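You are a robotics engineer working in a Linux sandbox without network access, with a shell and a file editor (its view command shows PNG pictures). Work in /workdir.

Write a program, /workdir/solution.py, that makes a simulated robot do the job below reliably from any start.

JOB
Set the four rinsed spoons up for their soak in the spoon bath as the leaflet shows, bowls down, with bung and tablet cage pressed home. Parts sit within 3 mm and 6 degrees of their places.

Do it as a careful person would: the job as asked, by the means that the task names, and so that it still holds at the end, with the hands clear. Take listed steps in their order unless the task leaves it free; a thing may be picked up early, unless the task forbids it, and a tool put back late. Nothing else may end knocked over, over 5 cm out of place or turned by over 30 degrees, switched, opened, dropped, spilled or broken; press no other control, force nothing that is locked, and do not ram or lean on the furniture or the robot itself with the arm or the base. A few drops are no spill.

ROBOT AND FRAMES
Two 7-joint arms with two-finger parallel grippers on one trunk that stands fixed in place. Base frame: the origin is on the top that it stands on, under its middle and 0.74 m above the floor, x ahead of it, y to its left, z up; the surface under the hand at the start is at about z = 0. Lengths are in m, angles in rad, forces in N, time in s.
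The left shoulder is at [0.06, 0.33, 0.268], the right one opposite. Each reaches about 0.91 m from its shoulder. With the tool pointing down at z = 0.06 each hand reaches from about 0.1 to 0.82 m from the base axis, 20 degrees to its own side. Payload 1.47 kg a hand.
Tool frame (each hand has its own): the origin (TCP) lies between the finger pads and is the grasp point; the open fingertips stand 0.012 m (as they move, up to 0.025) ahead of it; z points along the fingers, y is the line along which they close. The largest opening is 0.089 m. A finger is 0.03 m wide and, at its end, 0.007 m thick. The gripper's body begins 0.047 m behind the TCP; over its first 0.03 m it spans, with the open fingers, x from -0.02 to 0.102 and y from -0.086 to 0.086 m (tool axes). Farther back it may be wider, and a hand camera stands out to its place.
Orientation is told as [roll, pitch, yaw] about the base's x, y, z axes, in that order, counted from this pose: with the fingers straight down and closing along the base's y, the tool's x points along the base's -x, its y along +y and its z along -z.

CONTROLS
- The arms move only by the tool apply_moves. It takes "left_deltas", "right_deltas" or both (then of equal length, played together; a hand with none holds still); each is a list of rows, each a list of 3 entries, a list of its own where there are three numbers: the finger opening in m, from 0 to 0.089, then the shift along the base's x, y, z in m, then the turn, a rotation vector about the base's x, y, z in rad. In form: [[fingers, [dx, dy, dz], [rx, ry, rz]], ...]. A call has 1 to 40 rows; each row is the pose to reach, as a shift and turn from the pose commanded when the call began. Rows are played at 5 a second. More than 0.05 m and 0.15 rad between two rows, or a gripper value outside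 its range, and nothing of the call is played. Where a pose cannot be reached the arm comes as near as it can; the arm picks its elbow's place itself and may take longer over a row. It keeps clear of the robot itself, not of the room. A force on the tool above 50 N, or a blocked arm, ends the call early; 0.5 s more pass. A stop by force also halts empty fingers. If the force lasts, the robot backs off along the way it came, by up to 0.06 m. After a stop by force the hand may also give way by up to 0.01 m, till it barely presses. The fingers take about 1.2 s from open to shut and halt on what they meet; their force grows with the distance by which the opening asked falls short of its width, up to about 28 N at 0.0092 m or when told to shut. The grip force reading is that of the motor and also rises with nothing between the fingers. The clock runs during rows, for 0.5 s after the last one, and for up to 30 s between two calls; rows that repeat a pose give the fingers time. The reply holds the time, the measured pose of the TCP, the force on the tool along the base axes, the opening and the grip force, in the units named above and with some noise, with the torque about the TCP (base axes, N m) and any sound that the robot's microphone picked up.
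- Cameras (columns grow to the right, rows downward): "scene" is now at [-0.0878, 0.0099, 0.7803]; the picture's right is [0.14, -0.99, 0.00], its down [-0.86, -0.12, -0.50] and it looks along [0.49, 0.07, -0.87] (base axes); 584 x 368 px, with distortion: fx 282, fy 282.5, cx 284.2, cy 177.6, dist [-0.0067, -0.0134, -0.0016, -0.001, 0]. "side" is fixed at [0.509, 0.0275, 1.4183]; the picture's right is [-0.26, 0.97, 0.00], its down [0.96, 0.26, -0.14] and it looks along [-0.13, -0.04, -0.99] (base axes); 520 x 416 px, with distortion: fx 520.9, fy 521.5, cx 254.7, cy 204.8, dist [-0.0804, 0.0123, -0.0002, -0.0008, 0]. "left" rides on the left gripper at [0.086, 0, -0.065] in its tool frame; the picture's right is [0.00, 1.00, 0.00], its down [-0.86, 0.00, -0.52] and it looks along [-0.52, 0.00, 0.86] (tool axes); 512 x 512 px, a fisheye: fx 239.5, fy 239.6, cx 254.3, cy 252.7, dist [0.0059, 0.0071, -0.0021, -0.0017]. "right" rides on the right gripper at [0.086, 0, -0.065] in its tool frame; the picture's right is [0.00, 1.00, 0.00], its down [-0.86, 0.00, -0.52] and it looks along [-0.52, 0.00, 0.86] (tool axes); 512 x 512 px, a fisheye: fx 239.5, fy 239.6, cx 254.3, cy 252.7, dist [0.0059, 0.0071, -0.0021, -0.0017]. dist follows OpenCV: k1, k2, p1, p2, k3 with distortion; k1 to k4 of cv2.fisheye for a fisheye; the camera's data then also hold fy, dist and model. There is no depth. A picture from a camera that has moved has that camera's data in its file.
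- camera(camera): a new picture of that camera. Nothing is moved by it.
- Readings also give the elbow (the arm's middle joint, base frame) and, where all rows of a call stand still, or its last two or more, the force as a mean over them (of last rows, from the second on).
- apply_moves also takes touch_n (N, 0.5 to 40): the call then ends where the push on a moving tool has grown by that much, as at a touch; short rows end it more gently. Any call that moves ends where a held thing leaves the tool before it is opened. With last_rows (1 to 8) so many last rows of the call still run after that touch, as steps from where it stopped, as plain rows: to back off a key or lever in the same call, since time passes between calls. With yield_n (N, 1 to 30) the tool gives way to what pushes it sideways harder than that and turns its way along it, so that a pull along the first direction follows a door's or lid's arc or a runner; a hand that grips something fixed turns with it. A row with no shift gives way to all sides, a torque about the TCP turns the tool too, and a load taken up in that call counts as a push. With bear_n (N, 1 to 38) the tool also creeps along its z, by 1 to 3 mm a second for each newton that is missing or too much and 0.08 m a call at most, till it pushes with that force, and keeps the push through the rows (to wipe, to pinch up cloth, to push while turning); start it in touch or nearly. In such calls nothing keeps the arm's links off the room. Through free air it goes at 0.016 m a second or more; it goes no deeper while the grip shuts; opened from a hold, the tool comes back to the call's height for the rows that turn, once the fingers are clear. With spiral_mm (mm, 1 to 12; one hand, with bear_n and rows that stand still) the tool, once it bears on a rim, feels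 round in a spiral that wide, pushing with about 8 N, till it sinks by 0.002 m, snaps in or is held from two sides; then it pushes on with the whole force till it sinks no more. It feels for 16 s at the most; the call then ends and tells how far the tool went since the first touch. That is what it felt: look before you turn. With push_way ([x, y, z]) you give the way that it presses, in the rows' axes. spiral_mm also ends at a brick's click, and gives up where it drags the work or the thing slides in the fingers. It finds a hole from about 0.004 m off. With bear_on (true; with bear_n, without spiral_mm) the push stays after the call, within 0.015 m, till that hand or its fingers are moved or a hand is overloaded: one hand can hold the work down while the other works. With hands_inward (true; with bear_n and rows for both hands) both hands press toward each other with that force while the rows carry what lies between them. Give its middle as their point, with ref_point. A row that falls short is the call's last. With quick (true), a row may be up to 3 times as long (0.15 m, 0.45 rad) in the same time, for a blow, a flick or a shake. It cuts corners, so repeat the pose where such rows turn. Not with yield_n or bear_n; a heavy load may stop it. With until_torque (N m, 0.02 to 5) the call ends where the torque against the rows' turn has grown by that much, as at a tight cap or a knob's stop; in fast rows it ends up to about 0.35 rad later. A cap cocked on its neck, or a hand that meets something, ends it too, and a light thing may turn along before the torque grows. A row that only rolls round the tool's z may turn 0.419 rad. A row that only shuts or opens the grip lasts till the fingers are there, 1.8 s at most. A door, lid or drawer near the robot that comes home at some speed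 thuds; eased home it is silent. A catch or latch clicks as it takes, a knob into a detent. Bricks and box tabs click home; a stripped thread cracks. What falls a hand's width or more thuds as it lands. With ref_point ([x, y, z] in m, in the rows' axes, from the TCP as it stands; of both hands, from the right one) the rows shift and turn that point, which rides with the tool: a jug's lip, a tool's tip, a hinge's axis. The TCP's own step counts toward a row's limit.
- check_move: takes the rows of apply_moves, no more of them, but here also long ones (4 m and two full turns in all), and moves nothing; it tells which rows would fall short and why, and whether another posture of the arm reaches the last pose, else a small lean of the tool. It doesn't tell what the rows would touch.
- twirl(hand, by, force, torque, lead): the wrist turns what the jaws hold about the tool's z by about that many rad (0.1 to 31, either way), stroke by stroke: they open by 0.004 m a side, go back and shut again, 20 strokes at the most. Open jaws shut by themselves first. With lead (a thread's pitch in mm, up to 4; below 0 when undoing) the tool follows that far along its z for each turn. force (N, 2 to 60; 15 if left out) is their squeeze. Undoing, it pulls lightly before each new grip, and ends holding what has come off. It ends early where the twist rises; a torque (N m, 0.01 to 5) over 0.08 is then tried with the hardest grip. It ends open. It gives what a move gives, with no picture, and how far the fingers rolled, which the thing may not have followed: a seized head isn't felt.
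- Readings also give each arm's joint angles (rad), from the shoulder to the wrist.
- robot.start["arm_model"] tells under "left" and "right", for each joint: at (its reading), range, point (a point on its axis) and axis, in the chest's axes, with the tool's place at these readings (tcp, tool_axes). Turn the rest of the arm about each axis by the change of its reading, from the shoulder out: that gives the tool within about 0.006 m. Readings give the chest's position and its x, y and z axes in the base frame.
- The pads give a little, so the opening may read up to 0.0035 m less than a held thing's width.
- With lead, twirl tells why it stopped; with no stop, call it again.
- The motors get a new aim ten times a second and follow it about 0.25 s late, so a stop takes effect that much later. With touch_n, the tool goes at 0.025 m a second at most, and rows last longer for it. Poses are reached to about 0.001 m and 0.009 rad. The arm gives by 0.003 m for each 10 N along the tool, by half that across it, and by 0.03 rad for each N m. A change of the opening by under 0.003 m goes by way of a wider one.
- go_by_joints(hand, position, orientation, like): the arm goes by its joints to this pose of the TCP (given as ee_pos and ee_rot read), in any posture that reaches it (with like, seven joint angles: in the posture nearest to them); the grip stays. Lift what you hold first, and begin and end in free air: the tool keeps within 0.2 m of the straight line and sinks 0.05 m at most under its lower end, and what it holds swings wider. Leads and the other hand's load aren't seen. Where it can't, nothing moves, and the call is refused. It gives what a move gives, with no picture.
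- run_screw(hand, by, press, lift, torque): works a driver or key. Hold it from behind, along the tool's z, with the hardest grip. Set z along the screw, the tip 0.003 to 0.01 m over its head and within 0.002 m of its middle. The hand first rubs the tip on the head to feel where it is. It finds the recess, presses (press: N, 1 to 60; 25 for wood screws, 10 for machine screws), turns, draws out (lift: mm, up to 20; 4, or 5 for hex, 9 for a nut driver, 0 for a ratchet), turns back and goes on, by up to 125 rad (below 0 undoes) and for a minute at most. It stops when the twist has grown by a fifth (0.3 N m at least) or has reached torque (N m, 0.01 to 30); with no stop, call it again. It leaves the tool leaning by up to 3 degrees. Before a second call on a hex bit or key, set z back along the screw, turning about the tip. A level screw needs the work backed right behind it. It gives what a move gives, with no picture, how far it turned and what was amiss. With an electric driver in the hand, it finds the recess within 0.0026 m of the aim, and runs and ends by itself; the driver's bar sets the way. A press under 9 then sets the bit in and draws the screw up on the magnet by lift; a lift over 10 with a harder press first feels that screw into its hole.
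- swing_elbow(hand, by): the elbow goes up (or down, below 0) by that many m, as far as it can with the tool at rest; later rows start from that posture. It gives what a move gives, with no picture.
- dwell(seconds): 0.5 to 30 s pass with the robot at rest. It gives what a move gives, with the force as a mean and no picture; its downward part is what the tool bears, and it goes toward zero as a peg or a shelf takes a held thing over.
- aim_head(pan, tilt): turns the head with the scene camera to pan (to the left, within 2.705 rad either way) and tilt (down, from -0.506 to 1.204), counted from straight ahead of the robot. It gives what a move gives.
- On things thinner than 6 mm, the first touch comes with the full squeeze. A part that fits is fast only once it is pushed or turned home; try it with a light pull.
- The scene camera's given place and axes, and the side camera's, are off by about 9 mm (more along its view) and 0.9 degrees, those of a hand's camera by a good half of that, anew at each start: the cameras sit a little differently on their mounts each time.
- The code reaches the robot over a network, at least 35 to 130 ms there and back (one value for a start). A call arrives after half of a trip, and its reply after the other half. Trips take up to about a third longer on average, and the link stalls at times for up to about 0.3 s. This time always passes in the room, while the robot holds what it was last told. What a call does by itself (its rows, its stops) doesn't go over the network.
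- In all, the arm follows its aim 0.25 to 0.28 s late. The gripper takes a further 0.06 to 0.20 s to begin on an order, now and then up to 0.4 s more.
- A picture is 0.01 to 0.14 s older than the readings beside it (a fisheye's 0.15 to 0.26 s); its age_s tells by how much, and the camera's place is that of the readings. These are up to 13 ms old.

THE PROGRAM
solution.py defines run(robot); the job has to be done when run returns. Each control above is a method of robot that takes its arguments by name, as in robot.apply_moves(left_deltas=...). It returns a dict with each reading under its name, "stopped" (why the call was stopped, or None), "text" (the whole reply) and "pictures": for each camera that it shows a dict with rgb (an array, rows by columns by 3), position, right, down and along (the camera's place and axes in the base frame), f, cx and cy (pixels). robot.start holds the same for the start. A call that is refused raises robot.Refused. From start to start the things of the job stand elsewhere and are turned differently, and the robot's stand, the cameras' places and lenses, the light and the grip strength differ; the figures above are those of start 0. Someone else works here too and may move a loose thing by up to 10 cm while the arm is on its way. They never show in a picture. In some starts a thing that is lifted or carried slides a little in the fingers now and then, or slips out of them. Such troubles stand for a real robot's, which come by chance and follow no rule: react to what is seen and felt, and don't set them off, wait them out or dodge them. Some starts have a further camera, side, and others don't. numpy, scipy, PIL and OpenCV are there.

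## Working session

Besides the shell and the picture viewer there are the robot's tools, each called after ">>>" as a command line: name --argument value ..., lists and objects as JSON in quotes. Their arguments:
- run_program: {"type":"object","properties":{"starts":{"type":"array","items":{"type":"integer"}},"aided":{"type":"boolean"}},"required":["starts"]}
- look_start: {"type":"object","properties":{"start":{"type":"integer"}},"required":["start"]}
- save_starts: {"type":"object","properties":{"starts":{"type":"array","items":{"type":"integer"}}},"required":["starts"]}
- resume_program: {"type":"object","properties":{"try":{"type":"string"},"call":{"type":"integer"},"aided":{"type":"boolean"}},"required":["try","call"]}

Start 0 reads:
time: 0.0
left_ee_pos: [0.4676, 0.3136, 0.274]
left_ee_rot: [0.0, 0.0, 0.002]
left_ft_force: [-0.7, -0.1, 0.3]
left_torque: [0.03, 0.0, 0.0]
left_grip_width: 0.0887
left_finger_force: 0.1
left_joint angles: [1.29, -0.536, -1.033, 2.129, -0.468, 1.333, -2.698]
left_elbow: [0.0692, 0.4607, 0.534]
right_ee_pos: [0.3638, -0.1447, 0.3129]
right_ee_rot: [0.0, 0.0, 0.0]
right_ft_force: [0.5, -0.1, 0.7]
right_torque: [0.0, 0.02, 0.01]
right_grip_width: 0.0887
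right_finger_force: 0.0
right_joint angles: [1.093, -0.471, -0.436, 2.199, -0.197, 1.379, -2.403]
right_elbow: [0.0385, -0.4205, 0.5517]
chest position: [-0.0001, 0.0, 0.268]
chest axes: [[1.0, 0.0004, 0.0], [-0.0004, 1.0, 0.0], [0.0, 0.0, 1.0]]
head pan, tilt: [0.138, 1.051]
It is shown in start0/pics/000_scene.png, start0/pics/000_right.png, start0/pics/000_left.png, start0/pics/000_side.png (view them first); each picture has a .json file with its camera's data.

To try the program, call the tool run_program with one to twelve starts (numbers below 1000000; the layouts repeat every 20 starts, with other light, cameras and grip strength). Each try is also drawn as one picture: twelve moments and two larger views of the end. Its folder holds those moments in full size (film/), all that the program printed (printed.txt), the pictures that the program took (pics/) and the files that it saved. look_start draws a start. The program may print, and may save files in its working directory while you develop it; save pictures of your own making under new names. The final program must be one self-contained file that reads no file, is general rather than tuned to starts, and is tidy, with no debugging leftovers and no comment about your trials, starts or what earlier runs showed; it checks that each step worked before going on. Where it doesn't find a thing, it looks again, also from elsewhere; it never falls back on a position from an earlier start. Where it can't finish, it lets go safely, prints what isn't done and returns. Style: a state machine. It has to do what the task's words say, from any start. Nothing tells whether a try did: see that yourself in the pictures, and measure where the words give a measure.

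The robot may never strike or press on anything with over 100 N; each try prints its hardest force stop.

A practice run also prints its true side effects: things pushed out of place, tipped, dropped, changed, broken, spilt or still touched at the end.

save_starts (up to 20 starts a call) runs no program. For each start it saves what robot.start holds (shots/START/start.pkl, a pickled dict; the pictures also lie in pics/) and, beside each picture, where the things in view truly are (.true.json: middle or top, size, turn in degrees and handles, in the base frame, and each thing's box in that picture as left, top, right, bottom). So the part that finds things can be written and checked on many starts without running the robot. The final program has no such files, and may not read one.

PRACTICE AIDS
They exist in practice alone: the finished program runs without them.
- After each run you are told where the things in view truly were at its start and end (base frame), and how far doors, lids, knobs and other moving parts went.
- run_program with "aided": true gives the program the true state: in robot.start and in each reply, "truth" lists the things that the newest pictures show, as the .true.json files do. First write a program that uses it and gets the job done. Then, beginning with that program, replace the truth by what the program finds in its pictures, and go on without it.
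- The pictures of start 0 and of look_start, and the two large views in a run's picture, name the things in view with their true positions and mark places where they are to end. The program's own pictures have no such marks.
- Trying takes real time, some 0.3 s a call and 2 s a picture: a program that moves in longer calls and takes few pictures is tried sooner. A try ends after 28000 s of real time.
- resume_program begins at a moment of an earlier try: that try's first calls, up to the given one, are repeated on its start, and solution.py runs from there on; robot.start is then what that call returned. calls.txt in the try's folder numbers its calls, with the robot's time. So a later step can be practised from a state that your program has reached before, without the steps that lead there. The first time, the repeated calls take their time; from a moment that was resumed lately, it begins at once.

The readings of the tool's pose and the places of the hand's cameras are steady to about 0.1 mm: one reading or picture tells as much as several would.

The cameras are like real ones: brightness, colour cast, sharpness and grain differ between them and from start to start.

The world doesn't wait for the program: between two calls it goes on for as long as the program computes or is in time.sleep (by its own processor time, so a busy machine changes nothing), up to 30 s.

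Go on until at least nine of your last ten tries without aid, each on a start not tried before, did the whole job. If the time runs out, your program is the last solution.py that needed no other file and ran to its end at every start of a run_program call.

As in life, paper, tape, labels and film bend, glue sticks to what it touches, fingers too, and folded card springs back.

```bash
cd /workdir; ls -laR . | head -50; cat start0/pics/*.json; nproc; free -g
```

```text
.:
total 16
drwxr-xr-x  4 agent agent 4096 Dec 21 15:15 .
drwxr-xr-x 22 root  root  4096 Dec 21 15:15 ..
drwxr-xr-x  2 agent agent 4096 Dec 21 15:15 pics
drwxr-xr-x  3 agent agent 4096 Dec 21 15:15 start0

./pics:
total 8
drwxr-xr-x 2 agent agent 4096 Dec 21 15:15 .
drwxr-xr-x 4 agent agent 4096 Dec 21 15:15 ..

./start0:
total 12
drwxr-xr-x 3 agent agent 4096 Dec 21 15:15 .
drwxr-xr-x 4 agent agent 4096 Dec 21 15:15 ..
drwxr-xr-x 2 agent agent 4096 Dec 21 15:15 pics

./start0/pics:
total 1344
drwxr-xr-x 2 agent agent   4096 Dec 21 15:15 .
drwxr-xr-x 3 agent agent   4096 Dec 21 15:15 ..
-rw-r--r-- 1 agent agent    271 Jan  1  1970 000_left.json
-rw-r--r-- 1 agent agent 338788 Jan  1  1970 000_left.png
-rw-r--r-- 1 agent agent    274 Jan  1  1970 000_right.json
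-rw-r--r-- 1 agent agent 345937 Jan  1  1970 000_right.png
-rw-r--r-- 1 agent agent    279 Jan  1  1970 000_scene.json
-rw-r--r-- 1 agent agent 325448 Jan  1  1970 000_scene.png
-rw-r--r-- 1 agent agent    276 Jan  1  1970 000_side.json
-rw-r--r-- 1 agent agent 332842 Jan  1  1970 000_side.png
{"position": [0.3806, 0.314, 0.338], "right": [-0.0016, 1.0, -0.0001], "down": [0.8556, 0.0015, 0.5177], "along": [0.5177, 0.0007, -0.8556], "f": 239.5, "cx": 254.3, "cy": 252.7, "fy": 239.6, "dist": [0.0059, 0.0071, -0.0021, -0.0017], "model": "fisheye", "age_s": 0.185}{"position": [0.2779, -0.1454, 0.3782], "right": [-0.0014, 1.0, -0.001], "down": [0.8558, 0.0017, 0.5173], "along": [0.5173, -0.0001, -0.8558], "f": 239.5, "cx": 254.3, "cy": 252.7, "fy": 239.6, "dist": [0.0059, 0.0071, -0.0021, -0.0017], "model": "fisheye", "age_s": 0.188}{"position": [-0.0878, 0.0099, 0.7803], "right": [0.1376, -0.9905, 0.0], "down": [-0.8591, -0.1194, -0.4977], "along": [0.4929, 0.0685, -0.8674], "f": 282.0, "cx": 284.2, "cy": 177.6, "fy": 282.5, "dist": [-0.0067, -0.0134, -0.0016, -0.001, 0], "model": "radial", "age_s": 0.104}{"position": [0.509, 0.0275, 1.4183], "right": [-0.2583, 0.9661, 0.0], "down": [0.9571, 0.2559, -0.136], "along": [-0.1314, -0.0351, -0.9907], "f": 520.9, "cx": 254.7, "cy": 204.8, "fy": 521.5, "dist": [-0.0804, 0.0123, -0.0002, -0.0008, 0], "model": "radial", "age_s": 0.097}2
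               total        used        free      shared  buff/cache   available
Mem:               3           0           3           0           0           3
Swap:              0           0           0
```

View /workdir/start0/pics/000_scene.png

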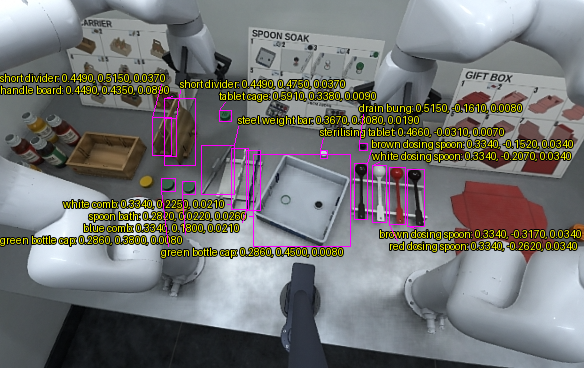

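View /workdir/start0/pics/000_right.png

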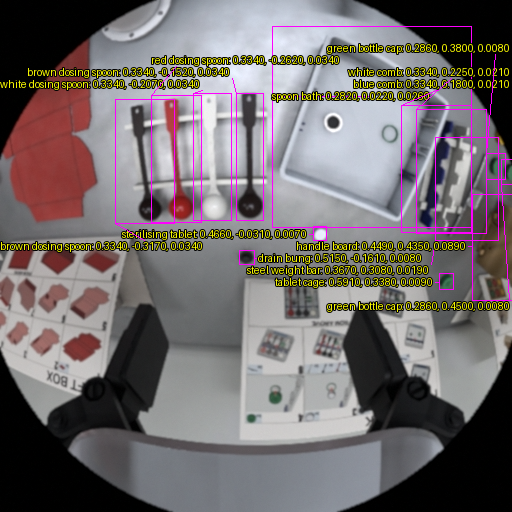

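View /workdir/start0/pics/000_left.png

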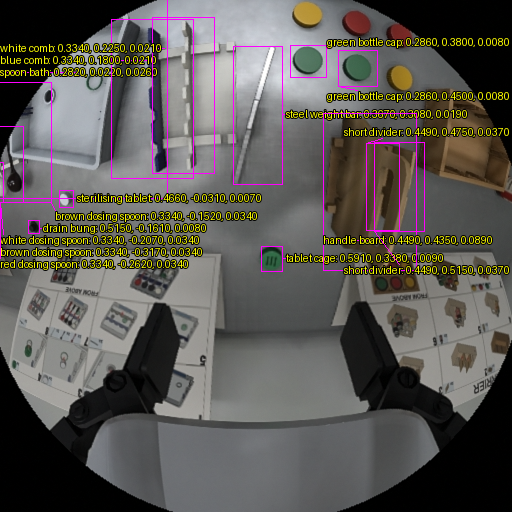

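View /workdir/start0/pics/000_side.png

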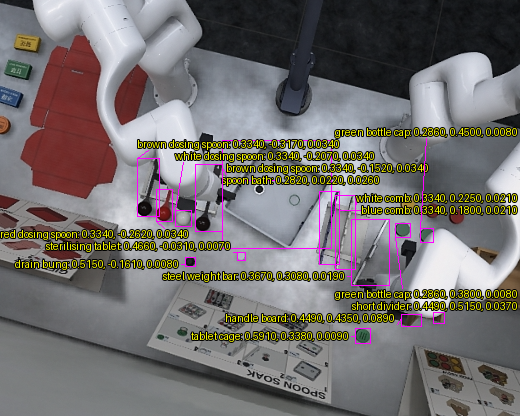

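>>> save_starts --starts '[0,1,2,3,4,5,6,7,8,9,10,11,12,13,14,15,16,17,18,19]'

```text
shots/0: start.pkl, pics/000_scene.true.json, pics/000_right.true.json, pics/000_left.true.json, pics/000_side.true.json
shots/1: start.pkl, pics/000_scene.true.json, pics/000_right.true.json, pics/000_left.true.json, pics/000_side.true.json
shots/2: start.pkl, pics/000_scene.true.json, pics/000_right.true.json, pics/000_left.true.json, pics/000_side.true.json
shots/3: start.pkl, pics/000_scene.true.json, pics/000_right.true.json, pics/000_left.true.json, pics/000_side.true.json
shots/4: start.pkl, pics/000_scene.true.json, pics/000_right.true.json, pics/000_left.true.json, pics/000_side.true.json
shots/5: start.pkl, pics/000_scene.true.json, pics/000_right.true.json, pics/000_left.true.json, pics/000_side.true.json
shots/6: start.pkl, pics/000_scene.true.json, pics/000_right.true.json, pics/000_left.true.json, pics/000_side.true.json
shots/7: start.pkl, pics/000_scene.true.json, pics/000_right.true.json, pics/000_left.true.json, pics/000_side.true.json
shots/8: start.pkl, pics/000_scene.true.json, pics/000_right.true.json, pics/000_left.true.json, pics/000_side.true.json
shots/9: start.pkl, pics/000_scene.true.json, pics/000_right.true.json, pics/000_left.true.json, pics/000_side.true.json
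shots/10: start.pkl, pics/000_scene.true.json, pics/000_right.true.json, pics/000_left.true.json, pics/000_side.true.json
shots/11: start.pkl, pics/000_scene.true.json, pics/000_right.true.json, pics/000_left.true.json, pics/000_side.true.json
shots/12: start.pkl, pics/000_scene.true.json, pics/000_right.true.json, pics/000_left.true.json, pics/000_side.true.json
shots/13: start.pkl, pics/000_scene.true.json, pics/000_right.true.json, pics/000_left.true.json, pics/000_side.true.json
shots/14: start.pkl, pics/000_scene.true.json, pics/000_right.true.json, pics/000_left.true.json, pics/000_side.true.json
shots/15: start.pkl, pics/000_scene.true.json, pics/000_right.true.json, pics/000_left.true.json, pics/000_side.true.json
shots/16: start.pkl, pics/000_scene.true.json, pics/000_right.true.json, pics/000_left.true.json, pics/000_side.true.json
shots/17: start.pkl, pics/000_scene.true.json, pics/000_right.true.json, pics/000_left.true.json, pics/000_side.true.json
shots/18: start.pkl, pics/000_scene.true.json, pics/000_right.true.json, pics/000_left.true.json, pics/000_side.true.json
shots/19: start.pkl, pics/000_scene.true.json, pics/000_right.true.json, pics/000_left.true.json, pics/000_side.true.json
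```

```bash
cd /workdir; ls shots/0 shots/0/pics; python3 -c "
import pickle,pprint,numpy as np
s=pickle.load(open('shots/0/start.pkl','rb'))
for k,v in s.items():
    if k=='pictures':
        for c,p in v.items(): print(c,{a:(b if a!='rgb' else b.shape) for a,b in p.items()})
    else: print(k,':',v)
"; cat shots/0/pics/000_scene.true.json; python3 -c "import cv2,scipy,numpy,sys;print(cv2.__version__,scipy.__version__,numpy.__version__,sys.version)"; pip list 2>/dev/null
```

```text
shots/0:
pics
start.pkl

shots/0/pics:
000_left.json
000_left.png
000_left.true.json
000_right.json
000_right.png
000_right.true.json
000_scene.json
000_scene.png
000_scene.true.json
000_side.json
000_side.png
000_side.true.json
stopped : None
text : time: 0.0
left_ee_pos: [0.4676, 0.3136, 0.274]
left_ee_rot: [0.0, 0.0, 0.002]
left_ft_force: [-0.7, -0.1, 0.3]
left_torque: [0.03, 0.0, 0.0]
left_grip_width: 0.0887
left_finger_force: 0.1
left_joint angles: [1.29, -0.536, -1.033, 2.129, -0.468, 1.333, -2.698]
left_elbow: [0.0692, 0.4607, 0.534]
right_ee_pos: [0.3638, -0.1447, 0.3129]
right_ee_rot: [0.0, 0.0, 0.0]
right_ft_force: [0.5, -0.1, 0.7]
right_torque: [0.0, 0.02, 0.01]
right_grip_width: 0.0887
right_finger_force: 0.0
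right_joint angles: [1.093, -0.471, -0.436, 2.199, -0.197, 1.379, -2.403]
right_elbow: [0.0385, -0.4205, 0.5517]
chest position: [-0.0001, 0.0, 0.268]
chest axes: [[1.0, 0.0004, 0.0], [-0.0004, 1.0, 0.0], [0.0, 0.0, 1.0]]
head pan, tilt: [0.138, 1.051]
time : 0.0
left_ee_pos : [0.4676, 0.3136, 0.274]
left_ee_rot : [0.0, 0.0, 0.002]
left_ft_force : [-0.7, -0.1, 0.3]
left_torque : [0.03, 0.0, 0.0]
left_grip_width : 0.0887
left_finger_force : 0.1
left_joint angles : [1.29, -0.536, -1.033, 2.129, -0.468, 1.333, -2.698]
left_elbow : [0.0692, 0.4607, 0.534]
right_ee_pos : [0.3638, -0.1447, 0.3129]
right_ee_rot : [0.0, 0.0, 0.0]
right_ft_force : [0.5, -0.1, 0.7]
right_torque : [0.0, 0.02, 0.01]
right_grip_width : 0.0887
right_finger_force : 0.0
right_joint angles : [1.093, -0.471, -0.436, 2.199, -0.197, 1.379, -2.403]
right_elbow : [0.0385, -0.4205, 0.5517]
chest position : [-0.0001, 0.0, 0.268]
chest axes : [[1.0, 0.0004, 0.0], [-0.0004, 1.0, 0.0], [0.0, 0.0, 1.0]]
head pan, tilt : [0.138, 1.051]
scene {'position': array([-0.0878,  0.0099,  0.7803]), 'right': array([ 0.1376, -0.9905,  0.    ]), 'down': array([-0.8591, -0.1194, -0.4977]), 'along': array([ 0.4929,  0.0685, -0.8674]), 'f': 282.0, 'cx': 284.2, 'cy': 177.6, 'fy': 282.5, 'dist': array([-0.0067, -0.0134, -0.0016, -0.001 ,  0.    ]), 'model': 'radial', 'age_s': 0.104, 'rgb': (368, 584, 3)}
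right {'position': array([ 0.2779, -0.1454,  0.3782]), 'right': array([-0.0014,  1.    , -0.001 ]), 'down': array([0.8558, 0.0017, 0.5173]), 'along': array([ 5.173e-01, -1.000e-04, -8.558e-01]), 'f': 239.5, 'cx': 254.3, 'cy': 252.7, 'fy': 239.6, 'dist': array([ 0.0059,  0.0071, -0.0021, -0.0017]), 'model': 'fisheye', 'age_s': 0.188, 'rgb': (512, 512, 3)}
left {'position': array([0.3806, 0.314 , 0.338 ]), 'right': array([-1.6e-03,  1.0e+00, -1.0e-04]), 'down': array([0.8556, 0.0015, 0.5177]), 'along': array([ 5.177e-01,  7.000e-04, -8.556e-01]), 'f': 239.5, 'cx': 254.3, 'cy': 252.7, 'fy': 239.6, 'dist': array([ 0.0059,  0.0071, -0.0021, -0.0017]), 'model': 'fisheye', 'age_s': 0.185, 'rgb': (512, 512, 3)}
side {'position': array([0.509 , 0.0275, 1.4183]), 'right': array([-0.2583,  0.9661,  0.    ]), 'down': array([ 0.9571,  0.2559, -0.136 ]), 'along': array([-0.1314, -0.0351, -0.9907]), 'f': 520.9, 'cx': 254.7, 'cy': 204.8, 'fy': 521.5, 'dist': array([-0.0804,  0.0123, -0.0002, -0.0008,  0.    ]), 'model': 'radial', 'age_s': 0.097, 'rgb': (416, 520, 3)}
arm_model : {'left': {'at': [1.2905, -0.53494, -1.03376, 2.1286, -0.4681, 1.33413, -2.69793], 'range': [[-3.05433, 3.05433], [-2.02458, 2.05949], [-3.05433, 3.05433], [-0.05236, 3.15905], [-3.05433, 3.05433], [-1.65806, 3.10669], [-3.05433, 3.05433]], 'point': [[0.06, 0.33, 0.0], [0.06, 0.33, 0.0], [0.0187, 0.4735, 0.2521], [0.0684, 0.4638, 0.2658], [0.3989, 0.3458, 0.2529], [0.3989, 0.3458, 0.2529], [0.4676, 0.3132, 0.1559]], 'axis': [[0.0, 0.0, -1.0], [0.961, 0.2766, 0.0], [0.141, -0.4899, -0.8603], [0.2871, 0.8519, -0.438], [-0.8785, 0.4165, 0.2342], [0.4286, 0.9035, 0.0006], [-0.0005, -0.0005, 1.0]], 'slides': [False, False, False, False, False, False, False], 'tcp': [0.4677, 0.3133, 0.0061], 'tool_axes': [[-1.0, -0.0008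, -0.0005], [-0.0008, 1.0, 0.0005], [0.0005, 0.0005, -1.0]]}, 'right': {'at': [1.0931, -0.47141, -0.43546, 2.19929, -0.19652, 1.37881, -2.40402], 'range': [[-3.05433, 3.05433], [-2.02458, 2.05949], [-3.05433, 3.05433], [-0.05236, 3.15905], [-3.05433, 3.05433], [-1.65806, 3.10669], [-3.05433, 3.05433]], 'point': [[0.06, -0.33, 0.0], [0.06, -0.33, 0.0], [-0.0012, -0.4482, 0.2611], [0.038, -0.4207, 0.2827], [0.3076, -0.1959, 0.292], [0.3076, -0.1959, 0.292], [0.3639, -0.1448, 0.195]], 'axis': [[0.0, 0.0, 1.0], [-0.888, 0.4598, 0.0], [-0.2088, -0.4033, 0.8909], [-0.6323, 0.7507, 0.1916], [0.7263, 0.6604, -0.1908], [-0.6728, 0.7399, 0.0], [0.0, 0.0, -1.0]], 'slides': [False, False, False, False, False, False, False], 'tcp': [0.3639, -0.1448, 0.0452], 'tool_axes': [[-1.0, -0.0003, 0.0], [-0.0003, 1.0, 0.0], [0.0, 0.0, -1.0]]}}
{"time_s": 0.0, "things": [{"name": "spoon bath", "centre": [0.282, 0.022, 0.026], "size": [0.21, 0.214, 0.052], "yaw": -107.0, "tilt": 0, "foot_top_z": [0.0, 0.052], "box": [253, 154, 350, 246]}, {"name": "sterilising tablet", "centre": [0.466, -0.031, 0.007], "size": [0.023, 0.023, 0.013], "yaw": -120.0, "tilt": 0, "foot_top_z": [0.0, 0.013], "box": [320, 150, 327, 158]}, {"name": "blue comb", "centre": [0.334, 0.18, 0.021], "size": [0.202, 0.005, 0.034], "yaw": 0.0, "tilt": 0, "foot_top_z": [0.004, 0.038], "box": [246, 150, 260, 210]}, {"name": "white comb", "centre": [0.334, 0.225, 0.021], "size": [0.202, 0.005, 0.034], "yaw": 0.0, "tilt": 0, "foot_top_z": [0.004, 0.038], "box": [231, 148, 248, 209]}, {"name": "steel weight bar", "centre": [0.367, 0.308, 0.019], "size": [0.202, 0.008, 0.038], "yaw": -15.0, "tilt": 0, "foot_top_z": [0.0, 0.038], "box": [201, 145, 234, 194]}, {"name": "white dosing spoon", "centre": [0.334, -0.207, 0.034], "size": [0.19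, 0.039, 0.022], "yaw": 0.0, "tilt": 180, "foot_top_z": [0.023, 0.045], "box": [372, 165, 386, 222]}, {"name": "brown dosing spoon", "centre": [0.334, -0.317, 0.034], "size": [0.19, 0.039, 0.022], "yaw": 0.0, "tilt": 180, "foot_top_z": [0.023, 0.045], "box": [407, 169, 424, 226]}, {"name": "brown dosing spoon", "centre": [0.334, -0.152, 0.034], "size": [0.19, 0.039, 0.022], "yaw": 0.0, "tilt": 180, "foot_top_z": [0.023, 0.045], "box": [354, 163, 367, 219]}, {"name": "red dosing spoon", "centre": [0.334, -0.262, 0.034], "size": [0.19, 0.039, 0.022], "yaw": 0.0, "tilt": 180, "foot_top_z": [0.023, 0.045], "box": [389, 167, 405, 224]}, {"name": "drain bung", "centre": [0.515, -0.161, 0.008], "size": [0.027, 0.027, 0.017], "yaw": 136.0, "tilt": 0, "foot_top_z": [0.0, 0.017], "box": [359, 143, 367, 150]}, {"name": "tablet cage", "centre": [0.591, 0.338, 0.009], "size": [0.037, 0.037, 0.017], "yaw": 83.0, "tilt": 0, "foot_top_z": [0.0, 0.017], "box": [219, 110, 231, 121]}, {"name": "handle board", "centre": [0.449, 0.435, 0.089], "size": [0.173, 0.005, 0.17], "yaw": 0.0, "tilt": 0, "foot_top_z": [0.004, 0.174], "box": [164, 98, 195, 165]}, {"name": "short divider", "centre": [0.449, 0.475, 0.037], "size": [0.113, 0.005, 0.066], "yaw": 0.0, "tilt": 0, "foot_top_z": [0.004, 0.07], "box": [164, 118, 176, 156]}, {"name": "short divider", "centre": [0.449, 0.515, 0.037], "size": [0.113, 0.005, 0.066], "yaw": 0.0, "tilt": 0, "foot_top_z": [0.004, 0.07], "box": [152, 117, 171, 155]}, {"name": "green bottle cap", "centre": [0.286, 0.38, 0.008], "size": [0.038, 0.038, 0.015], "yaw": 90.0, "tilt": 0, "foot_top_z": [0.0, 0.015], "box": [182, 181, 195, 194]}, {"name": "green bottle cap", "centre": [0.286, 0.45, 0.008], "size": [0.038, 0.038, 0.015], "yaw": 90.0, "tilt": 0, "foot_top_z": [0.0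, 0.015], "box": [161, 178, 175, 191]}]}4.12.0 1.16.1 2.3.5 3.13.15 (main, Aug  5 2026, 12:25:43) [GCC 15.3.0]
```

```bash
cd /workdir; cat > mont.py <<'E'
import cv2,numpy as np,sys
def mont(files,out,cols,scale=1.0,labels=None):
    ims=[cv2.imread(f) if isinstance(f,str) else f for f in files]
    ims=[cv2.resize(i,None,fx=scale,fy=scale,interpolation=cv2.INTER_CUBIC if scale>1 else cv2.INTER_AREA) for i in ims]
    h=max(i.shape[0] for i in ims);w=max(i.shape[1] for i in ims)
    rows=(len(ims)+cols-1)//cols
    M=np.zeros((rows*h,cols*w,3),np.uint8)
    for k,i in enumerate(ims):
        r,c=divmod(k,cols);M[r*h:r*h+i.shape[0],c*w:c*w+i.shape[1]]=i
        if labels: cv2.putText(M,str(labels[k]),(c*w+4,r*h+18),0,0.6,(0,255,255),2)
    cv2.imwrite(out,M)
E
python3 -c "
from mont import *
mont([f'shots/{i}/pics/000_scene.png' for i in range(9)],'pics/m1.png',3,labels=list(range(9)))
mont([f'shots/{i}/pics/000_scene.png' for i in range(9,20)],'pics/m2.png',3,labels=list(range(9,20)))
"
python3 - <<'E'
import json,glob,pickle
for i in range(20):
    d={}
    for f in glob.glob(f'/workdir/shots/{i}/pics/*.true.json'):
        for t in json.load(open(f))['things']:
            d[(t['name'],tuple(t['centre']))]=t
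    s=pickle.load(open(f'/workdir/shots/{i}/start.pkl','rb'))
    print('---',i,list(s['pictures']),s['left_ee_pos'],s['right_ee_pos'],s['head pan, tilt'],s['chest position'])
    for k,t in sorted(d.items()):
        if any(w in k[0] for w in ['spoon','tablet','comb','weight','bung']): print('  ',t['name'],t['centre'],t['size'],t['yaw'],t['tilt'])
E
```

```text
--- 0 ['scene', 'right', 'left', 'side'] [0.4676, 0.3136, 0.274] [0.3638, -0.1447, 0.3129] [0.138, 1.051] [-0.0001, 0.0, 0.268]
   blue comb [0.334, 0.18, 0.021] [0.202, 0.005, 0.034] 0.0 0
   brown dosing spoon [0.334, -0.317, 0.034] [0.19, 0.039, 0.022] 0.0 180
   brown dosing spoon [0.334, -0.152, 0.034] [0.19, 0.039, 0.022] 0.0 180
   drain bung [0.515, -0.161, 0.008] [0.027, 0.027, 0.017] 136.0 0
   red dosing spoon [0.334, -0.262, 0.034] [0.19, 0.039, 0.022] 0.0 180
   spoon bath [0.282, 0.022, 0.026] [0.21, 0.214, 0.052] -107.0 0
   steel weight bar [0.367, 0.308, 0.019] [0.202, 0.008, 0.038] -15.0 0
   sterilising tablet [0.466, -0.031, 0.007] [0.023, 0.023, 0.013] -120.0 0
   tablet cage [0.591, 0.338, 0.009] [0.037, 0.037, 0.017] 83.0 0
   white comb [0.334, 0.225, 0.021] [0.202, 0.005, 0.034] 0.0 0
   white dosing spoon [0.334, -0.207, 0.034] [0.19, 0.039, 0.022] 0.0 180
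--- 1 ['scene', 'right', 'left', 'side'] [0.3809, 0.0906, 0.3306] [0.3433, -0.1885, 0.3451] [-0.236, 1.117] [-0.0, -0.0, 0.2679]
   blue comb [0.334, 0.13, 0.021] [0.202, 0.005, 0.034] 0.0 0
   brown dosing spoon [0.334, -0.368, 0.034] [0.19, 0.039, 0.022] 0.0 180
   brown dosing spoon [0.334, -0.202, 0.034] [0.19, 0.039, 0.022] 0.0 180
   drain bung [0.465, -0.321, 0.008] [0.027, 0.027, 0.017] 30.0 0
   red dosing spoon [0.334, -0.313, 0.034] [0.19, 0.039, 0.022] 0.0 180
   spoon bath [0.221, -0.045, 0.026] [0.21, 0.214, 0.052] 9.0 0
   spoon soak leaflet [0.666, -0.047, 0.133] [0.42, 0.193, 0.265] -90.0 0
   steel weight bar [0.31, 0.255, 0.019] [0.202, 0.008, 0.038] 4.0 0
   sterilising tablet [0.486, 0.14, 0.007] [0.023, 0.023, 0.013] -98.0 0
   tablet cage [0.486, -0.081, 0.009] [0.037, 0.037, 0.017] -166.0 0
   white comb [0.334, 0.175, 0.021] [0.202, 0.005, 0.034] 0.0 0
   white dosing spoon [0.334, -0.258, 0.034] [0.19, 0.039, 0.022] 0.0 180
--- 2 ['scene', 'right', 'left', 'side'] [0.4399, 0.3019, 0.2587] [0.3874, -0.0569, 0.3149] [0.087, 1.1] [-0.0002, 0.0001, 0.2679]
   blue comb [0.361, 0.206, 0.017] [0.202, 0.005, 0.034] 4.0 0
   brown dosing spoon [0.334, -0.268, 0.034] [0.19, 0.039, 0.022] 0.0 180
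   brown dosing spoon [0.334, -0.102, 0.034] [0.19, 0.039, 0.022] 0.0 180
   drain bung [0.489, -0.08, 0.008] [0.027, 0.027, 0.017] 4.0 0
   red dosing spoon [0.334, -0.213, 0.034] [0.19, 0.039, 0.022] 0.0 180
   spoon bath [0.233, 0.065, 0.026] [0.21, 0.214, 0.052] 94.0 0
   steel weight bar [0.334, 0.32, 0.023] [0.202, 0.008, 0.038] 0.0 0
   sterilising tablet [0.47, 0.386, 0.007] [0.023, 0.023, 0.013] -79.0 0
   tablet cage [0.368, 0.422, 0.009] [0.037, 0.037, 0.017] 168.0 0
   white comb [0.334, 0.275, 0.021] [0.202, 0.005, 0.034] 0.0 0
   white dosing spoon [0.334, -0.158, 0.034] [0.19, 0.039, 0.022] 0.0 180
--- 3 ['scene', 'right', 'left', 'side'] [0.4087, 0.2173, 0.2997] [0.4481, -0.1158, 0.2772] [0.119, 1.077] [0.0, -0.0, 0.2679]
   blue comb [0.284, 0.18, 0.021] [0.202, 0.005, 0.034] 0.0 0
   brown dosing spoon [0.284, -0.318, 0.034] [0.19, 0.039, 0.022] 0.0 180
   brown dosing spoon [0.284, -0.152, 0.034] [0.19, 0.039, 0.022] 0.0 180
   drain bung [0.136, -0.164, 0.008] [0.027, 0.027, 0.017] -11.0 0
   red dosing spoon [0.284, -0.263, 0.034] [0.19, 0.039, 0.022] 0.0 180
   spoon bath [0.249, 0.03, 0.026] [0.21, 0.214, 0.052] -92.0 0
   spoon soak leaflet [0.613, -0.008, 0.133] [0.42, 0.193, 0.265] -93.0 0
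   steel weight bar [0.289, 0.306, 0.019] [0.202, 0.008, 0.038] 8.0 0
   sterilising tablet [0.402, -0.057, 0.007] [0.023, 0.023, 0.013] -11.0 0
   tablet cage [0.543, 0.332, 0.009] [0.037, 0.037, 0.017] -28.0 0
   white comb [0.284, 0.225, 0.021] [0.202, 0.005, 0.034] 0.0 0
   white dosing spoon [0.284, -0.208, 0.034] [0.19, 0.039, 0.022] 0.0 180
--- 4 ['scene', 'right', 'left', 'side'] [0.37, 0.1279, 0.3543] [0.3728, -0.1201, 0.349] [0.103, 1.154] [-0.0, -0.0001, 0.2681]
   blue comb [0.284, 0.18, 0.021] [0.202, 0.005, 0.034] 0.0 0
   brown dosing spoon [0.284, -0.317, 0.034] [0.19, 0.039, 0.022] 0.0 180
   brown dosing spoon [0.284, -0.152, 0.034] [0.19, 0.039, 0.022] 0.0 180
   drain bung [0.488, -0.209, 0.008] [0.027, 0.027, 0.017] 79.0 0
   red dosing spoon [0.284, -0.262, 0.034] [0.19, 0.039, 0.022] 0.0 180
   spoon bath [0.208, 0.02, 0.026] [0.21, 0.214, 0.052] 17.0 0
   spoon soak leaflet [0.606, 0.036, 0.133] [0.42, 0.193, 0.265] -90.0 0
   steel weight bar [0.284, 0.27, 0.023] [0.202, 0.008, 0.038] 0.0 0
   sterilising tablet [0.321, 0.395, 0.007] [0.023, 0.023, 0.013] 143.0 0
   tablet cage [0.384, 0.091, 0.009] [0.037, 0.037, 0.017] -88.0 0
   white comb [0.284, 0.225, 0.021] [0.202, 0.005, 0.034] 0.0 0
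   white dosing spoon [0.284, -0.207, 0.034] [0.19, 0.039, 0.022] 0.0 180
--- 5 ['scene', 'right', 'left', 'side'] [0.3615, 0.373, 0.3451] [0.4627, 0.0076, 0.2991] [0.141, 1.175] [0.0002, -0.0, 0.2679]
   blue comb [0.178, 0.191, 0.017] [0.202, 0.005, 0.034] -2.0 0
   brown dosing spoon [0.234, -0.268, 0.034] [0.19, 0.039, 0.022] 0.0 180
   brown dosing spoon [0.234, -0.102, 0.034] [0.19, 0.039, 0.022] 0.0 180
   drain bung [0.36, 0.032, 0.008] [0.027, 0.027, 0.017] 145.0 0
   red dosing spoon [0.234, -0.213, 0.034] [0.19, 0.039, 0.022] 0.0 180
   spoon bath [0.2, 0.051, 0.026] [0.21, 0.214, 0.052] -88.0 0
   spoon soak leaflet [0.57, 0.001, 0.133] [0.42, 0.193, 0.265] -88.0 0
   steel weight bar [0.234, 0.32, 0.023] [0.202, 0.008, 0.038] 0.0 0
   sterilising tablet [0.343, 0.131, 0.007] [0.023, 0.023, 0.013] -109.0 0
   tablet cage [0.311, 0.412, 0.009] [0.037, 0.037, 0.017] -111.0 0
   white comb [0.234, 0.275, 0.021] [0.202, 0.005, 0.034] 0.0 0
   white dosing spoon [0.234, -0.158, 0.034] [0.19, 0.039, 0.022] 0.0 180
--- 6 ['scene', 'right', 'left', 'side'] [0.3924, 0.2451, 0.3133] [0.4522, -0.0984, 0.2668] [-0.113, 1.131] [0.0001, 0.0001, 0.268]
   blue comb [0.284, 0.18, 0.021] [0.202, 0.005, 0.034] 0.0 0
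   brown dosing spoon [0.284, -0.317, 0.034] [0.19, 0.039, 0.022] 0.0 180
   brown dosing spoon [0.284, -0.152, 0.034] [0.19, 0.039, 0.022] 0.0 180
   drain bung [0.466, -0.337, 0.008] [0.027, 0.027, 0.017] -68.0 0
   red dosing spoon [0.284, -0.262, 0.034] [0.19, 0.039, 0.022] 0.0 180
   spoon bath [0.218, 0.032, 0.026] [0.21, 0.214, 0.052] 104.0 0
   spoon soak leaflet [0.606, -0.094, 0.133] [0.42, 0.193, 0.265] -92.0 0
   steel weight bar [0.285, 0.318, 0.019] [0.202, 0.008, 0.038] 13.0 0
   sterilising tablet [0.411, -0.053, 0.007] [0.023, 0.023, 0.013] -41.0 0
   tablet cage [0.479, 0.32, 0.009] [0.037, 0.037, 0.017] -35.0 0
   white comb [0.284, 0.225, 0.021] [0.202, 0.005, 0.034] 0.0 0
   white dosing spoon [0.284, -0.207, 0.034] [0.19, 0.039, 0.022] 0.0 180
--- 7 ['scene', 'right', 'left', 'side'] [0.3332, 0.2057, 0.3539] [0.4475, -0.1176, 0.2542] [0.056, 1.108] [-0.0001, -0.0, 0.2681]
   blue comb [0.284, 0.18, 0.021] [0.202, 0.005, 0.034] 0.0 0
   brown dosing spoon [0.284, -0.318, 0.034] [0.19, 0.039, 0.022] 0.0 180
   brown dosing spoon [0.284, -0.152, 0.034] [0.19, 0.039, 0.022] 0.0 180
   drain bung [0.412, -0.216, 0.008] [0.027, 0.027, 0.017] 30.0 0
   red dosing spoon [0.284, -0.263, 0.034] [0.19, 0.039, 0.022] 0.0 180
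   spoon bath [0.24, 0.034, 0.026] [0.21, 0.214, 0.052] -83.0 0
   spoon soak leaflet [0.601, -0.052, 0.133] [0.42, 0.193, 0.265] -88.0 0
   steel weight bar [0.284, 0.27, 0.023] [0.202, 0.008, 0.038] 0.0 0
   sterilising tablet [0.466, 0.342, 0.007] [0.023, 0.023, 0.013] -44.0 0
   tablet cage [0.137, 0.207, 0.009] [0.037, 0.037, 0.017] -55.0 0
   white comb [0.284, 0.225, 0.021] [0.202, 0.005, 0.034] 0.0 0
   white dosing spoon [0.284, -0.208, 0.034] [0.19, 0.039, 0.022] 0.0 180
--- 8 ['scene', 'right', 'left', 'side'] [0.4559, 0.2981, 0.2908] [0.3796, -0.0963, 0.3263] [-0.014, 1.098] [-0.0, -0.0, 0.2681]
   blue comb [0.284, 0.18, 0.021] [0.202, 0.005, 0.034] 0.0 0
   brown dosing spoon [0.284, -0.318, 0.034] [0.19, 0.039, 0.022] 0.0 180
   brown dosing spoon [0.284, -0.152, 0.034] [0.19, 0.039, 0.022] 0.0 180
   drain bung [0.413, -0.143, 0.008] [0.027, 0.027, 0.017] -105.0 0
   red dosing spoon [0.284, -0.263, 0.034] [0.19, 0.039, 0.022] 0.0 180
   spoon bath [0.22, 0.014, 0.026] [0.21, 0.214, 0.052] -71.0 0
   spoon soak leaflet [0.621, -0.031, 0.133] [0.42, 0.193, 0.265] -91.0 0
   steel weight bar [0.309, 0.3, 0.019] [0.202, 0.008, 0.038] 5.0 0
   sterilising tablet [0.397, -0.059, 0.007] [0.023, 0.023, 0.013] -157.0 0
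   tablet cage [0.542, 0.312, 0.009] [0.037, 0.037, 0.017] 167.0 0
   white comb [0.284, 0.225, 0.021] [0.202, 0.005, 0.034] 0.0 0
   white dosing spoon [0.284, -0.208, 0.034] [0.19, 0.039, 0.022] 0.0 180
--- 9 ['scene', 'right', 'left', 'side'] [0.4555, 0.2626, 0.2509] [0.3728, -0.1199, 0.3264] [-0.023, 1.11] [0.0001, -0.0, 0.268]
   blue comb [0.284, 0.18, 0.021] [0.202, 0.005, 0.034] 0.0 0
   brown dosing spoon [0.284, -0.317, 0.034] [0.19, 0.039, 0.022] 0.0 180
   brown dosing spoon [0.284, -0.152, 0.034] [0.19, 0.039, 0.022] 0.0 180
   drain bung [0.406, -0.037, 0.008] [0.027, 0.027, 0.017] 128.0 0
   red dosing spoon [0.284, -0.262, 0.034] [0.19, 0.039, 0.022] 0.0 180
   spoon bath [0.252, 0.026, 0.026] [0.21, 0.214, 0.052] -97.0 0
   spoon soak leaflet [0.611, 0.113, 0.133] [0.42, 0.193, 0.265] -91.0 0
   steel weight bar [0.287, 0.315, 0.019] [0.202, 0.008, 0.038] 14.0 0
   sterilising tablet [0.469, 0.019, 0.007] [0.023, 0.023, 0.013] -79.0 0
   tablet cage [0.429, 0.22, 0.009] [0.037, 0.037, 0.017] 6.0 0
   white comb [0.284, 0.225, 0.021] [0.202, 0.005, 0.034] 0.0 0
   white dosing spoon [0.284, -0.207, 0.034] [0.19, 0.039, 0.022] 0.0 180
--- 10 ['scene', 'right', 'left', 'side'] [0.4107, 0.2133, 0.2799] [0.3615, -0.1504, 0.3544] [-0.009, 1.127] [0.0001, 0.0001, 0.2682]
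   blue comb [0.284, 0.18, 0.021] [0.202, 0.005, 0.034] 0.0 0
   brown dosing spoon [0.284, -0.317, 0.034] [0.19, 0.039, 0.022] 0.0 180
   brown dosing spoon [0.284, -0.152, 0.034] [0.19, 0.039, 0.022] 0.0 180
   drain bung [0.486, -0.283, 0.008] [0.027, 0.027, 0.017] 88.0 0
   red dosing spoon [0.284, -0.262, 0.034] [0.19, 0.039, 0.022] 0.0 180
   spoon bath [0.304, 0.014, 0.026] [0.21, 0.214, 0.052] 86.0 0
   spoon soak leaflet [0.619, -0.011, 0.133] [0.42, 0.193, 0.265] -87.0 0
   steel weight bar [0.284, 0.27, 0.023] [0.202, 0.008, 0.038] 0.0 0
   sterilising tablet [0.098, 0.247, 0.007] [0.023, 0.023, 0.013] -16.0 0
   tablet cage [0.457, 0.338, 0.009] [0.037, 0.037, 0.017] 115.0 0
   white comb [0.284, 0.225, 0.021] [0.202, 0.005, 0.034] 0.0 0
   white dosing spoon [0.284, -0.207, 0.034] [0.19, 0.039, 0.022] 0.0 180
--- 11 ['scene', 'right', 'left', 'side'] [0.3939, 0.2429, 0.3544] [0.4535, -0.093, 0.2621] [-0.005, 1.101] [0.0001, -0.0, 0.2678]
   blue comb [0.334, 0.23, 0.021] [0.202, 0.005, 0.034] 0.0 0
   brown dosing spoon [0.334, -0.267, 0.034] [0.19, 0.039, 0.022] 0.0 180
   brown dosing spoon [0.334, -0.102, 0.034] [0.19, 0.039, 0.022] 0.0 180
   drain bung [0.503, 0.05, 0.008] [0.027, 0.027, 0.017] -57.0 0
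   red dosing spoon [0.334, -0.212, 0.034] [0.19, 0.039, 0.022] 0.0 180
   spoon bath [0.235, 0.072, 0.026] [0.21, 0.214, 0.052] 84.0 0
   spoon soak leaflet [0.678, 0.05, 0.133] [0.42, 0.193, 0.265] -90.0 0
   steel weight bar [0.241, 0.339, 0.019] [0.202, 0.008, 0.038] 11.0 0
   sterilising tablet [0.411, 0.4, 0.007] [0.023, 0.023, 0.013] -164.0 0
   tablet cage [0.43, 0.101, 0.009] [0.037, 0.037, 0.017] -90.0 0
   white comb [0.334, 0.275, 0.021] [0.202, 0.005, 0.034] 0.0 0
   white dosing spoon [0.334, -0.157, 0.034] [0.19, 0.039, 0.022] 0.0 180
--- 12 ['scene', 'right', 'left', 'side'] [0.4101, 0.2144, 0.3225] [0.4382, -0.1491, 0.2785] [-0.187, 1.091] [-0.0002, -0.0, 0.268]
   blue comb [0.334, 0.18, 0.021] [0.202, 0.005, 0.034] 0.0 0
   brown dosing spoon [0.334, -0.317, 0.034] [0.19, 0.039, 0.022] 0.0 180
   brown dosing spoon [0.334, -0.152, 0.034] [0.19, 0.039, 0.022] 0.0 180
   drain bung [0.525, 0.138, 0.008] [0.027, 0.027, 0.017] -152.0 0
   red dosing spoon [0.334, -0.262, 0.034] [0.19, 0.039, 0.022] 0.0 180
   spoon bath [0.34, 0.01, 0.026] [0.21, 0.214, 0.052] 8.0 0
   spoon soak leaflet [0.674, 0.019, 0.133] [0.42, 0.193, 0.265] -90.0 0
   steel weight bar [0.334, 0.27, 0.023] [0.202, 0.008, 0.038] 0.0 0
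   sterilising tablet [0.475, 0.206, 0.007] [0.023, 0.023, 0.013] 86.0 0
   tablet cage [0.538, 0.288, 0.009] [0.037, 0.037, 0.017] -107.0 0
   white comb [0.334, 0.225, 0.021] [0.202, 0.005, 0.034] 0.0 0
   white dosing spoon [0.334, -0.207, 0.034] [0.19, 0.039, 0.022] 0.0 180
--- 13 ['scene', 'right', 'left', 'side'] [0.3597, 0.155, 0.3339] [0.3667, -0.1375, 0.3224] [-0.065, 1.08] [-0.0001, 0.0001, 0.2679]
   blue comb [0.364, 0.149, 0.017] [0.202, 0.005, 0.034] 4.0 0
   brown dosing spoon [0.284, -0.317, 0.034] [0.19, 0.039, 0.022] 0.0 180
   brown dosing spoon [0.284, -0.152, 0.034] [0.19, 0.039, 0.022] 0.0 180
   drain bung [0.478, -0.229, 0.008] [0.027, 0.027, 0.017] -97.0 0
   red dosing spoon [0.284, -0.262, 0.034] [0.19, 0.039, 0.022] 0.0 180
   spoon bath [0.283, 0.012, 0.026] [0.21, 0.214, 0.052] -88.0 0
   spoon soak leaflet [0.612, 0.124, 0.133] [0.42, 0.193, 0.265] -87.0 0
   steel weight bar [0.284, 0.27, 0.023] [0.202, 0.008, 0.038] 0.0 0
   sterilising tablet [0.46, 0.022, 0.007] [0.023, 0.023, 0.013] -177.0 0
   tablet cage [0.461, 0.078, 0.009] [0.037, 0.037, 0.017] 91.0 0
   white comb [0.284, 0.225, 0.021] [0.202, 0.005, 0.034] 0.0 0
   white dosing spoon [0.284, -0.207, 0.034] [0.19, 0.039, 0.022] 0.0 180
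--- 14 ['scene', 'right', 'left', 'side'] [0.2764, 0.6668, 0.304] [0.385, -0.072, 0.3311] [0.072, 1.089] [-0.0001, 0.0001, 0.2679]
   blue comb [0.284, 0.23, 0.021] [0.202, 0.005, 0.034] 0.0 0
   brown dosing spoon [0.284, -0.267, 0.034] [0.19, 0.039, 0.022] 0.0 180
   brown dosing spoon [0.284, -0.102, 0.034] [0.19, 0.039, 0.022] 0.0 180
   drain bung [0.476, -0.146, 0.008] [0.027, 0.027, 0.017] 3.0 0
   red dosing spoon [0.284, -0.212, 0.034] [0.19, 0.039, 0.022] 0.0 180
   spoon bath [0.344, 0.046, 0.026] [0.21, 0.214, 0.052] -92.0 0
   steel weight bar [0.247, 0.365, 0.019] [0.202, 0.008, 0.038] 6.0 0
   sterilising tablet [0.339, 0.197, 0.007] [0.023, 0.023, 0.013] -179.0 0
   tablet cage [0.397, 0.361, 0.009] [0.037, 0.037, 0.017] -56.0 0
   white comb [0.284, 0.275, 0.021] [0.202, 0.005, 0.034] 0.0 0
   white dosing spoon [0.284, -0.157, 0.034] [0.19, 0.039, 0.022] 0.0 180
--- 15 ['scene', 'right', 'left', 'side'] [0.3799, 0.0951, 0.3353] [0.3311, -0.2091, 0.3549] [-0.026, 1.07] [-0.0, -0.0, 0.268]
   blue comb [0.334, 0.13, 0.021] [0.202, 0.005, 0.034] 0.0 0
   brown dosing spoon [0.334, -0.367, 0.034] [0.19, 0.039, 0.022] 0.0 180
   brown dosing spoon [0.334, -0.202, 0.034] [0.19, 0.039, 0.022] 0.0 180
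   drain bung [0.383, -0.433, 0.008] [0.027, 0.027, 0.017] 58.0 0
   red dosing spoon [0.334, -0.312, 0.034] [0.19, 0.039, 0.022] 0.0 180
   spoon bath [0.317, -0.034, 0.026] [0.21, 0.214, 0.052] -17.0 0
   spoon soak leaflet [0.665, -0.043, 0.133] [0.42, 0.193, 0.265] -93.0 0
   steel weight bar [0.334, 0.22, 0.023] [0.202, 0.008, 0.038] 0.0 0
   sterilising tablet [0.48, 0.109, 0.007] [0.023, 0.023, 0.013] 81.0 0
   tablet cage [0.495, -0.027, 0.009] [0.037, 0.037, 0.017] 11.0 0
   white comb [0.334, 0.175, 0.021] [0.202, 0.005, 0.034] 0.0 0
   white dosing spoon [0.334, -0.257, 0.034] [0.19, 0.039, 0.022] 0.0 180
--- 16 ['scene', 'right', 'left', 'side'] [0.402, 0.2292, 0.3196] [0.3682, -0.1334, 0.3551] [0.115, 1.082] [-0.0, -0.0001, 0.2682]
   blue comb [0.294, 0.18, 0.021] [0.202, 0.005, 0.034] 0.0 0
   brown dosing spoon [0.284, -0.317, 0.034] [0.19, 0.039, 0.022] 0.0 180
   brown dosing spoon [0.284, -0.152, 0.034] [0.19, 0.039, 0.022] 0.0 180
   drain bung [0.478, -0.081, 0.008] [0.027, 0.027, 0.017] -71.0 0
   red dosing spoon [0.284, -0.262, 0.034] [0.19, 0.039, 0.022] 0.0 180
   spoon bath [0.261, 0.025, 0.026] [0.21, 0.214, 0.052] -174.0 0
   spoon soak leaflet [0.608, -0.022, 0.133] [0.42, 0.193, 0.265] -90.0 0
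   steel weight bar [0.228, 0.312, 0.019] [0.202, 0.008, 0.038] 0.0 0
   sterilising tablet [0.458, 0.056, 0.007] [0.023, 0.023, 0.013] 63.0 0
   tablet cage [0.488, 0.34, 0.009] [0.037, 0.037, 0.017] -118.0 0
   white comb [0.284, 0.225, 0.021] [0.202, 0.005, 0.034] 0.0 0
   white dosing spoon [0.284, -0.207, 0.034] [0.19, 0.039, 0.022] 0.0 180
--- 17 ['scene', 'right', 'left', 'side'] [0.4254, 0.1825, 0.2686] [0.4488, -0.1129, 0.2505] [-0.082, 1.117] [-0.0001, 0.0001, 0.268]
   blue comb [0.284, 0.18, 0.021] [0.202, 0.005, 0.034] 0.0 0
   brown dosing spoon [0.284, -0.318, 0.034] [0.19, 0.039, 0.022] 0.0 180
   brown dosing spoon [0.284, -0.152, 0.034] [0.19, 0.039, 0.022] 0.0 180
   drain bung [0.194, -0.128, 0.008] [0.027, 0.027, 0.017] 107.0 0
   red dosing spoon [0.284, -0.263, 0.034] [0.19, 0.039, 0.022] 0.0 180
   spoon bath [0.265, 0.032, 0.026] [0.21, 0.214, 0.052] -87.0 0
   spoon soak leaflet [0.624, -0.026, 0.133] [0.42, 0.193, 0.265] -91.0 0
   steel weight bar [0.242, 0.301, 0.019] [0.202, 0.008, 0.038] 18.0 0
   sterilising tablet [0.472, -0.097, 0.007] [0.023, 0.023, 0.013] 83.0 0
   tablet cage [0.474, 0.195, 0.009] [0.037, 0.037, 0.017] -163.0 0
   white comb [0.284, 0.225, 0.021] [0.202, 0.005, 0.034] 0.0 0
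   white dosing spoon [0.284, -0.208, 0.034] [0.19, 0.039, 0.022] 0.0 180
--- 18 ['scene', 'right', 'left', 'side'] [0.3439, 0.1872, 0.3446] [0.4248, -0.1839, 0.271] [0.089, 1.121] [-0.0001, 0.0001, 0.2678]
   blue comb [0.284, 0.18, 0.021] [0.202, 0.005, 0.034] 0.0 0
   brown dosing spoon [0.284, -0.317, 0.034] [0.19, 0.039, 0.022] 0.0 180
   brown dosing spoon [0.284, -0.152, 0.034] [0.19, 0.039, 0.022] 0.0 180
   drain bung [0.456, -0.265, 0.008] [0.027, 0.027, 0.017] 17.0 0
   red dosing spoon [0.284, -0.262, 0.034] [0.19, 0.039, 0.022] 0.0 180
   spoon bath [0.22, 0.006, 0.026] [0.21, 0.214, 0.052] 98.0 0
   spoon soak leaflet [0.602, 0.058, 0.133] [0.42, 0.193, 0.265] -94.0 0
   steel weight bar [0.353, 0.303, 0.019] [0.202, 0.008, 0.038] -21.0 0
   sterilising tablet [0.413, -0.056, 0.007] [0.023, 0.023, 0.013] 113.0 0
   tablet cage [0.428, 0.14, 0.009] [0.037, 0.037, 0.017] 1.0 0
   white comb [0.284, 0.225, 0.021] [0.202, 0.005, 0.034] 0.0 0
   white dosing spoon [0.284, -0.207, 0.034] [0.19, 0.039, 0.022] 0.0 180
--- 19 ['scene', 'right', 'left', 'side'] [0.4665, 0.2606, 0.2513] [0.3719, -0.1228, 0.3076] [0.094, 1.075] [-0.0001, 0.0001, 0.2679]
   blue comb [0.329, 0.153, 0.017] [0.202, 0.005, 0.034] 7.0 0
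   brown dosing spoon [0.284, -0.318, 0.034] [0.19, 0.039, 0.022] 0.0 180
   brown dosing spoon [0.284, -0.152, 0.034] [0.19, 0.039, 0.022] 0.0 180
   drain bung [0.411, -0.235, 0.008] [0.027, 0.027, 0.017] -70.0 0
   red dosing spoon [0.284, -0.263, 0.034] [0.19, 0.039, 0.022] 0.0 180
   spoon bath [0.327, 0.003, 0.026] [0.21, 0.214, 0.052] 97.0 0
   spoon soak leaflet [0.628, 0.0, 0.133] [0.42, 0.193, 0.265] -90.0 0
   steel weight bar [0.276, 0.308, 0.019] [0.202, 0.008, 0.038] 12.0 0
   sterilising tablet [0.508, 0.258, 0.007] [0.023, 0.023, 0.013] -100.0 0
   tablet cage [0.475, 0.159, 0.009] [0.037, 0.037, 0.017] 169.0 0
   white comb [0.284, 0.225, 0.021] [0.202, 0.005, 0.034] 0.0 0
   white dosing spoon [0.284, -0.208, 0.034] [0.19, 0.039, 0.022] 0.0 180
```

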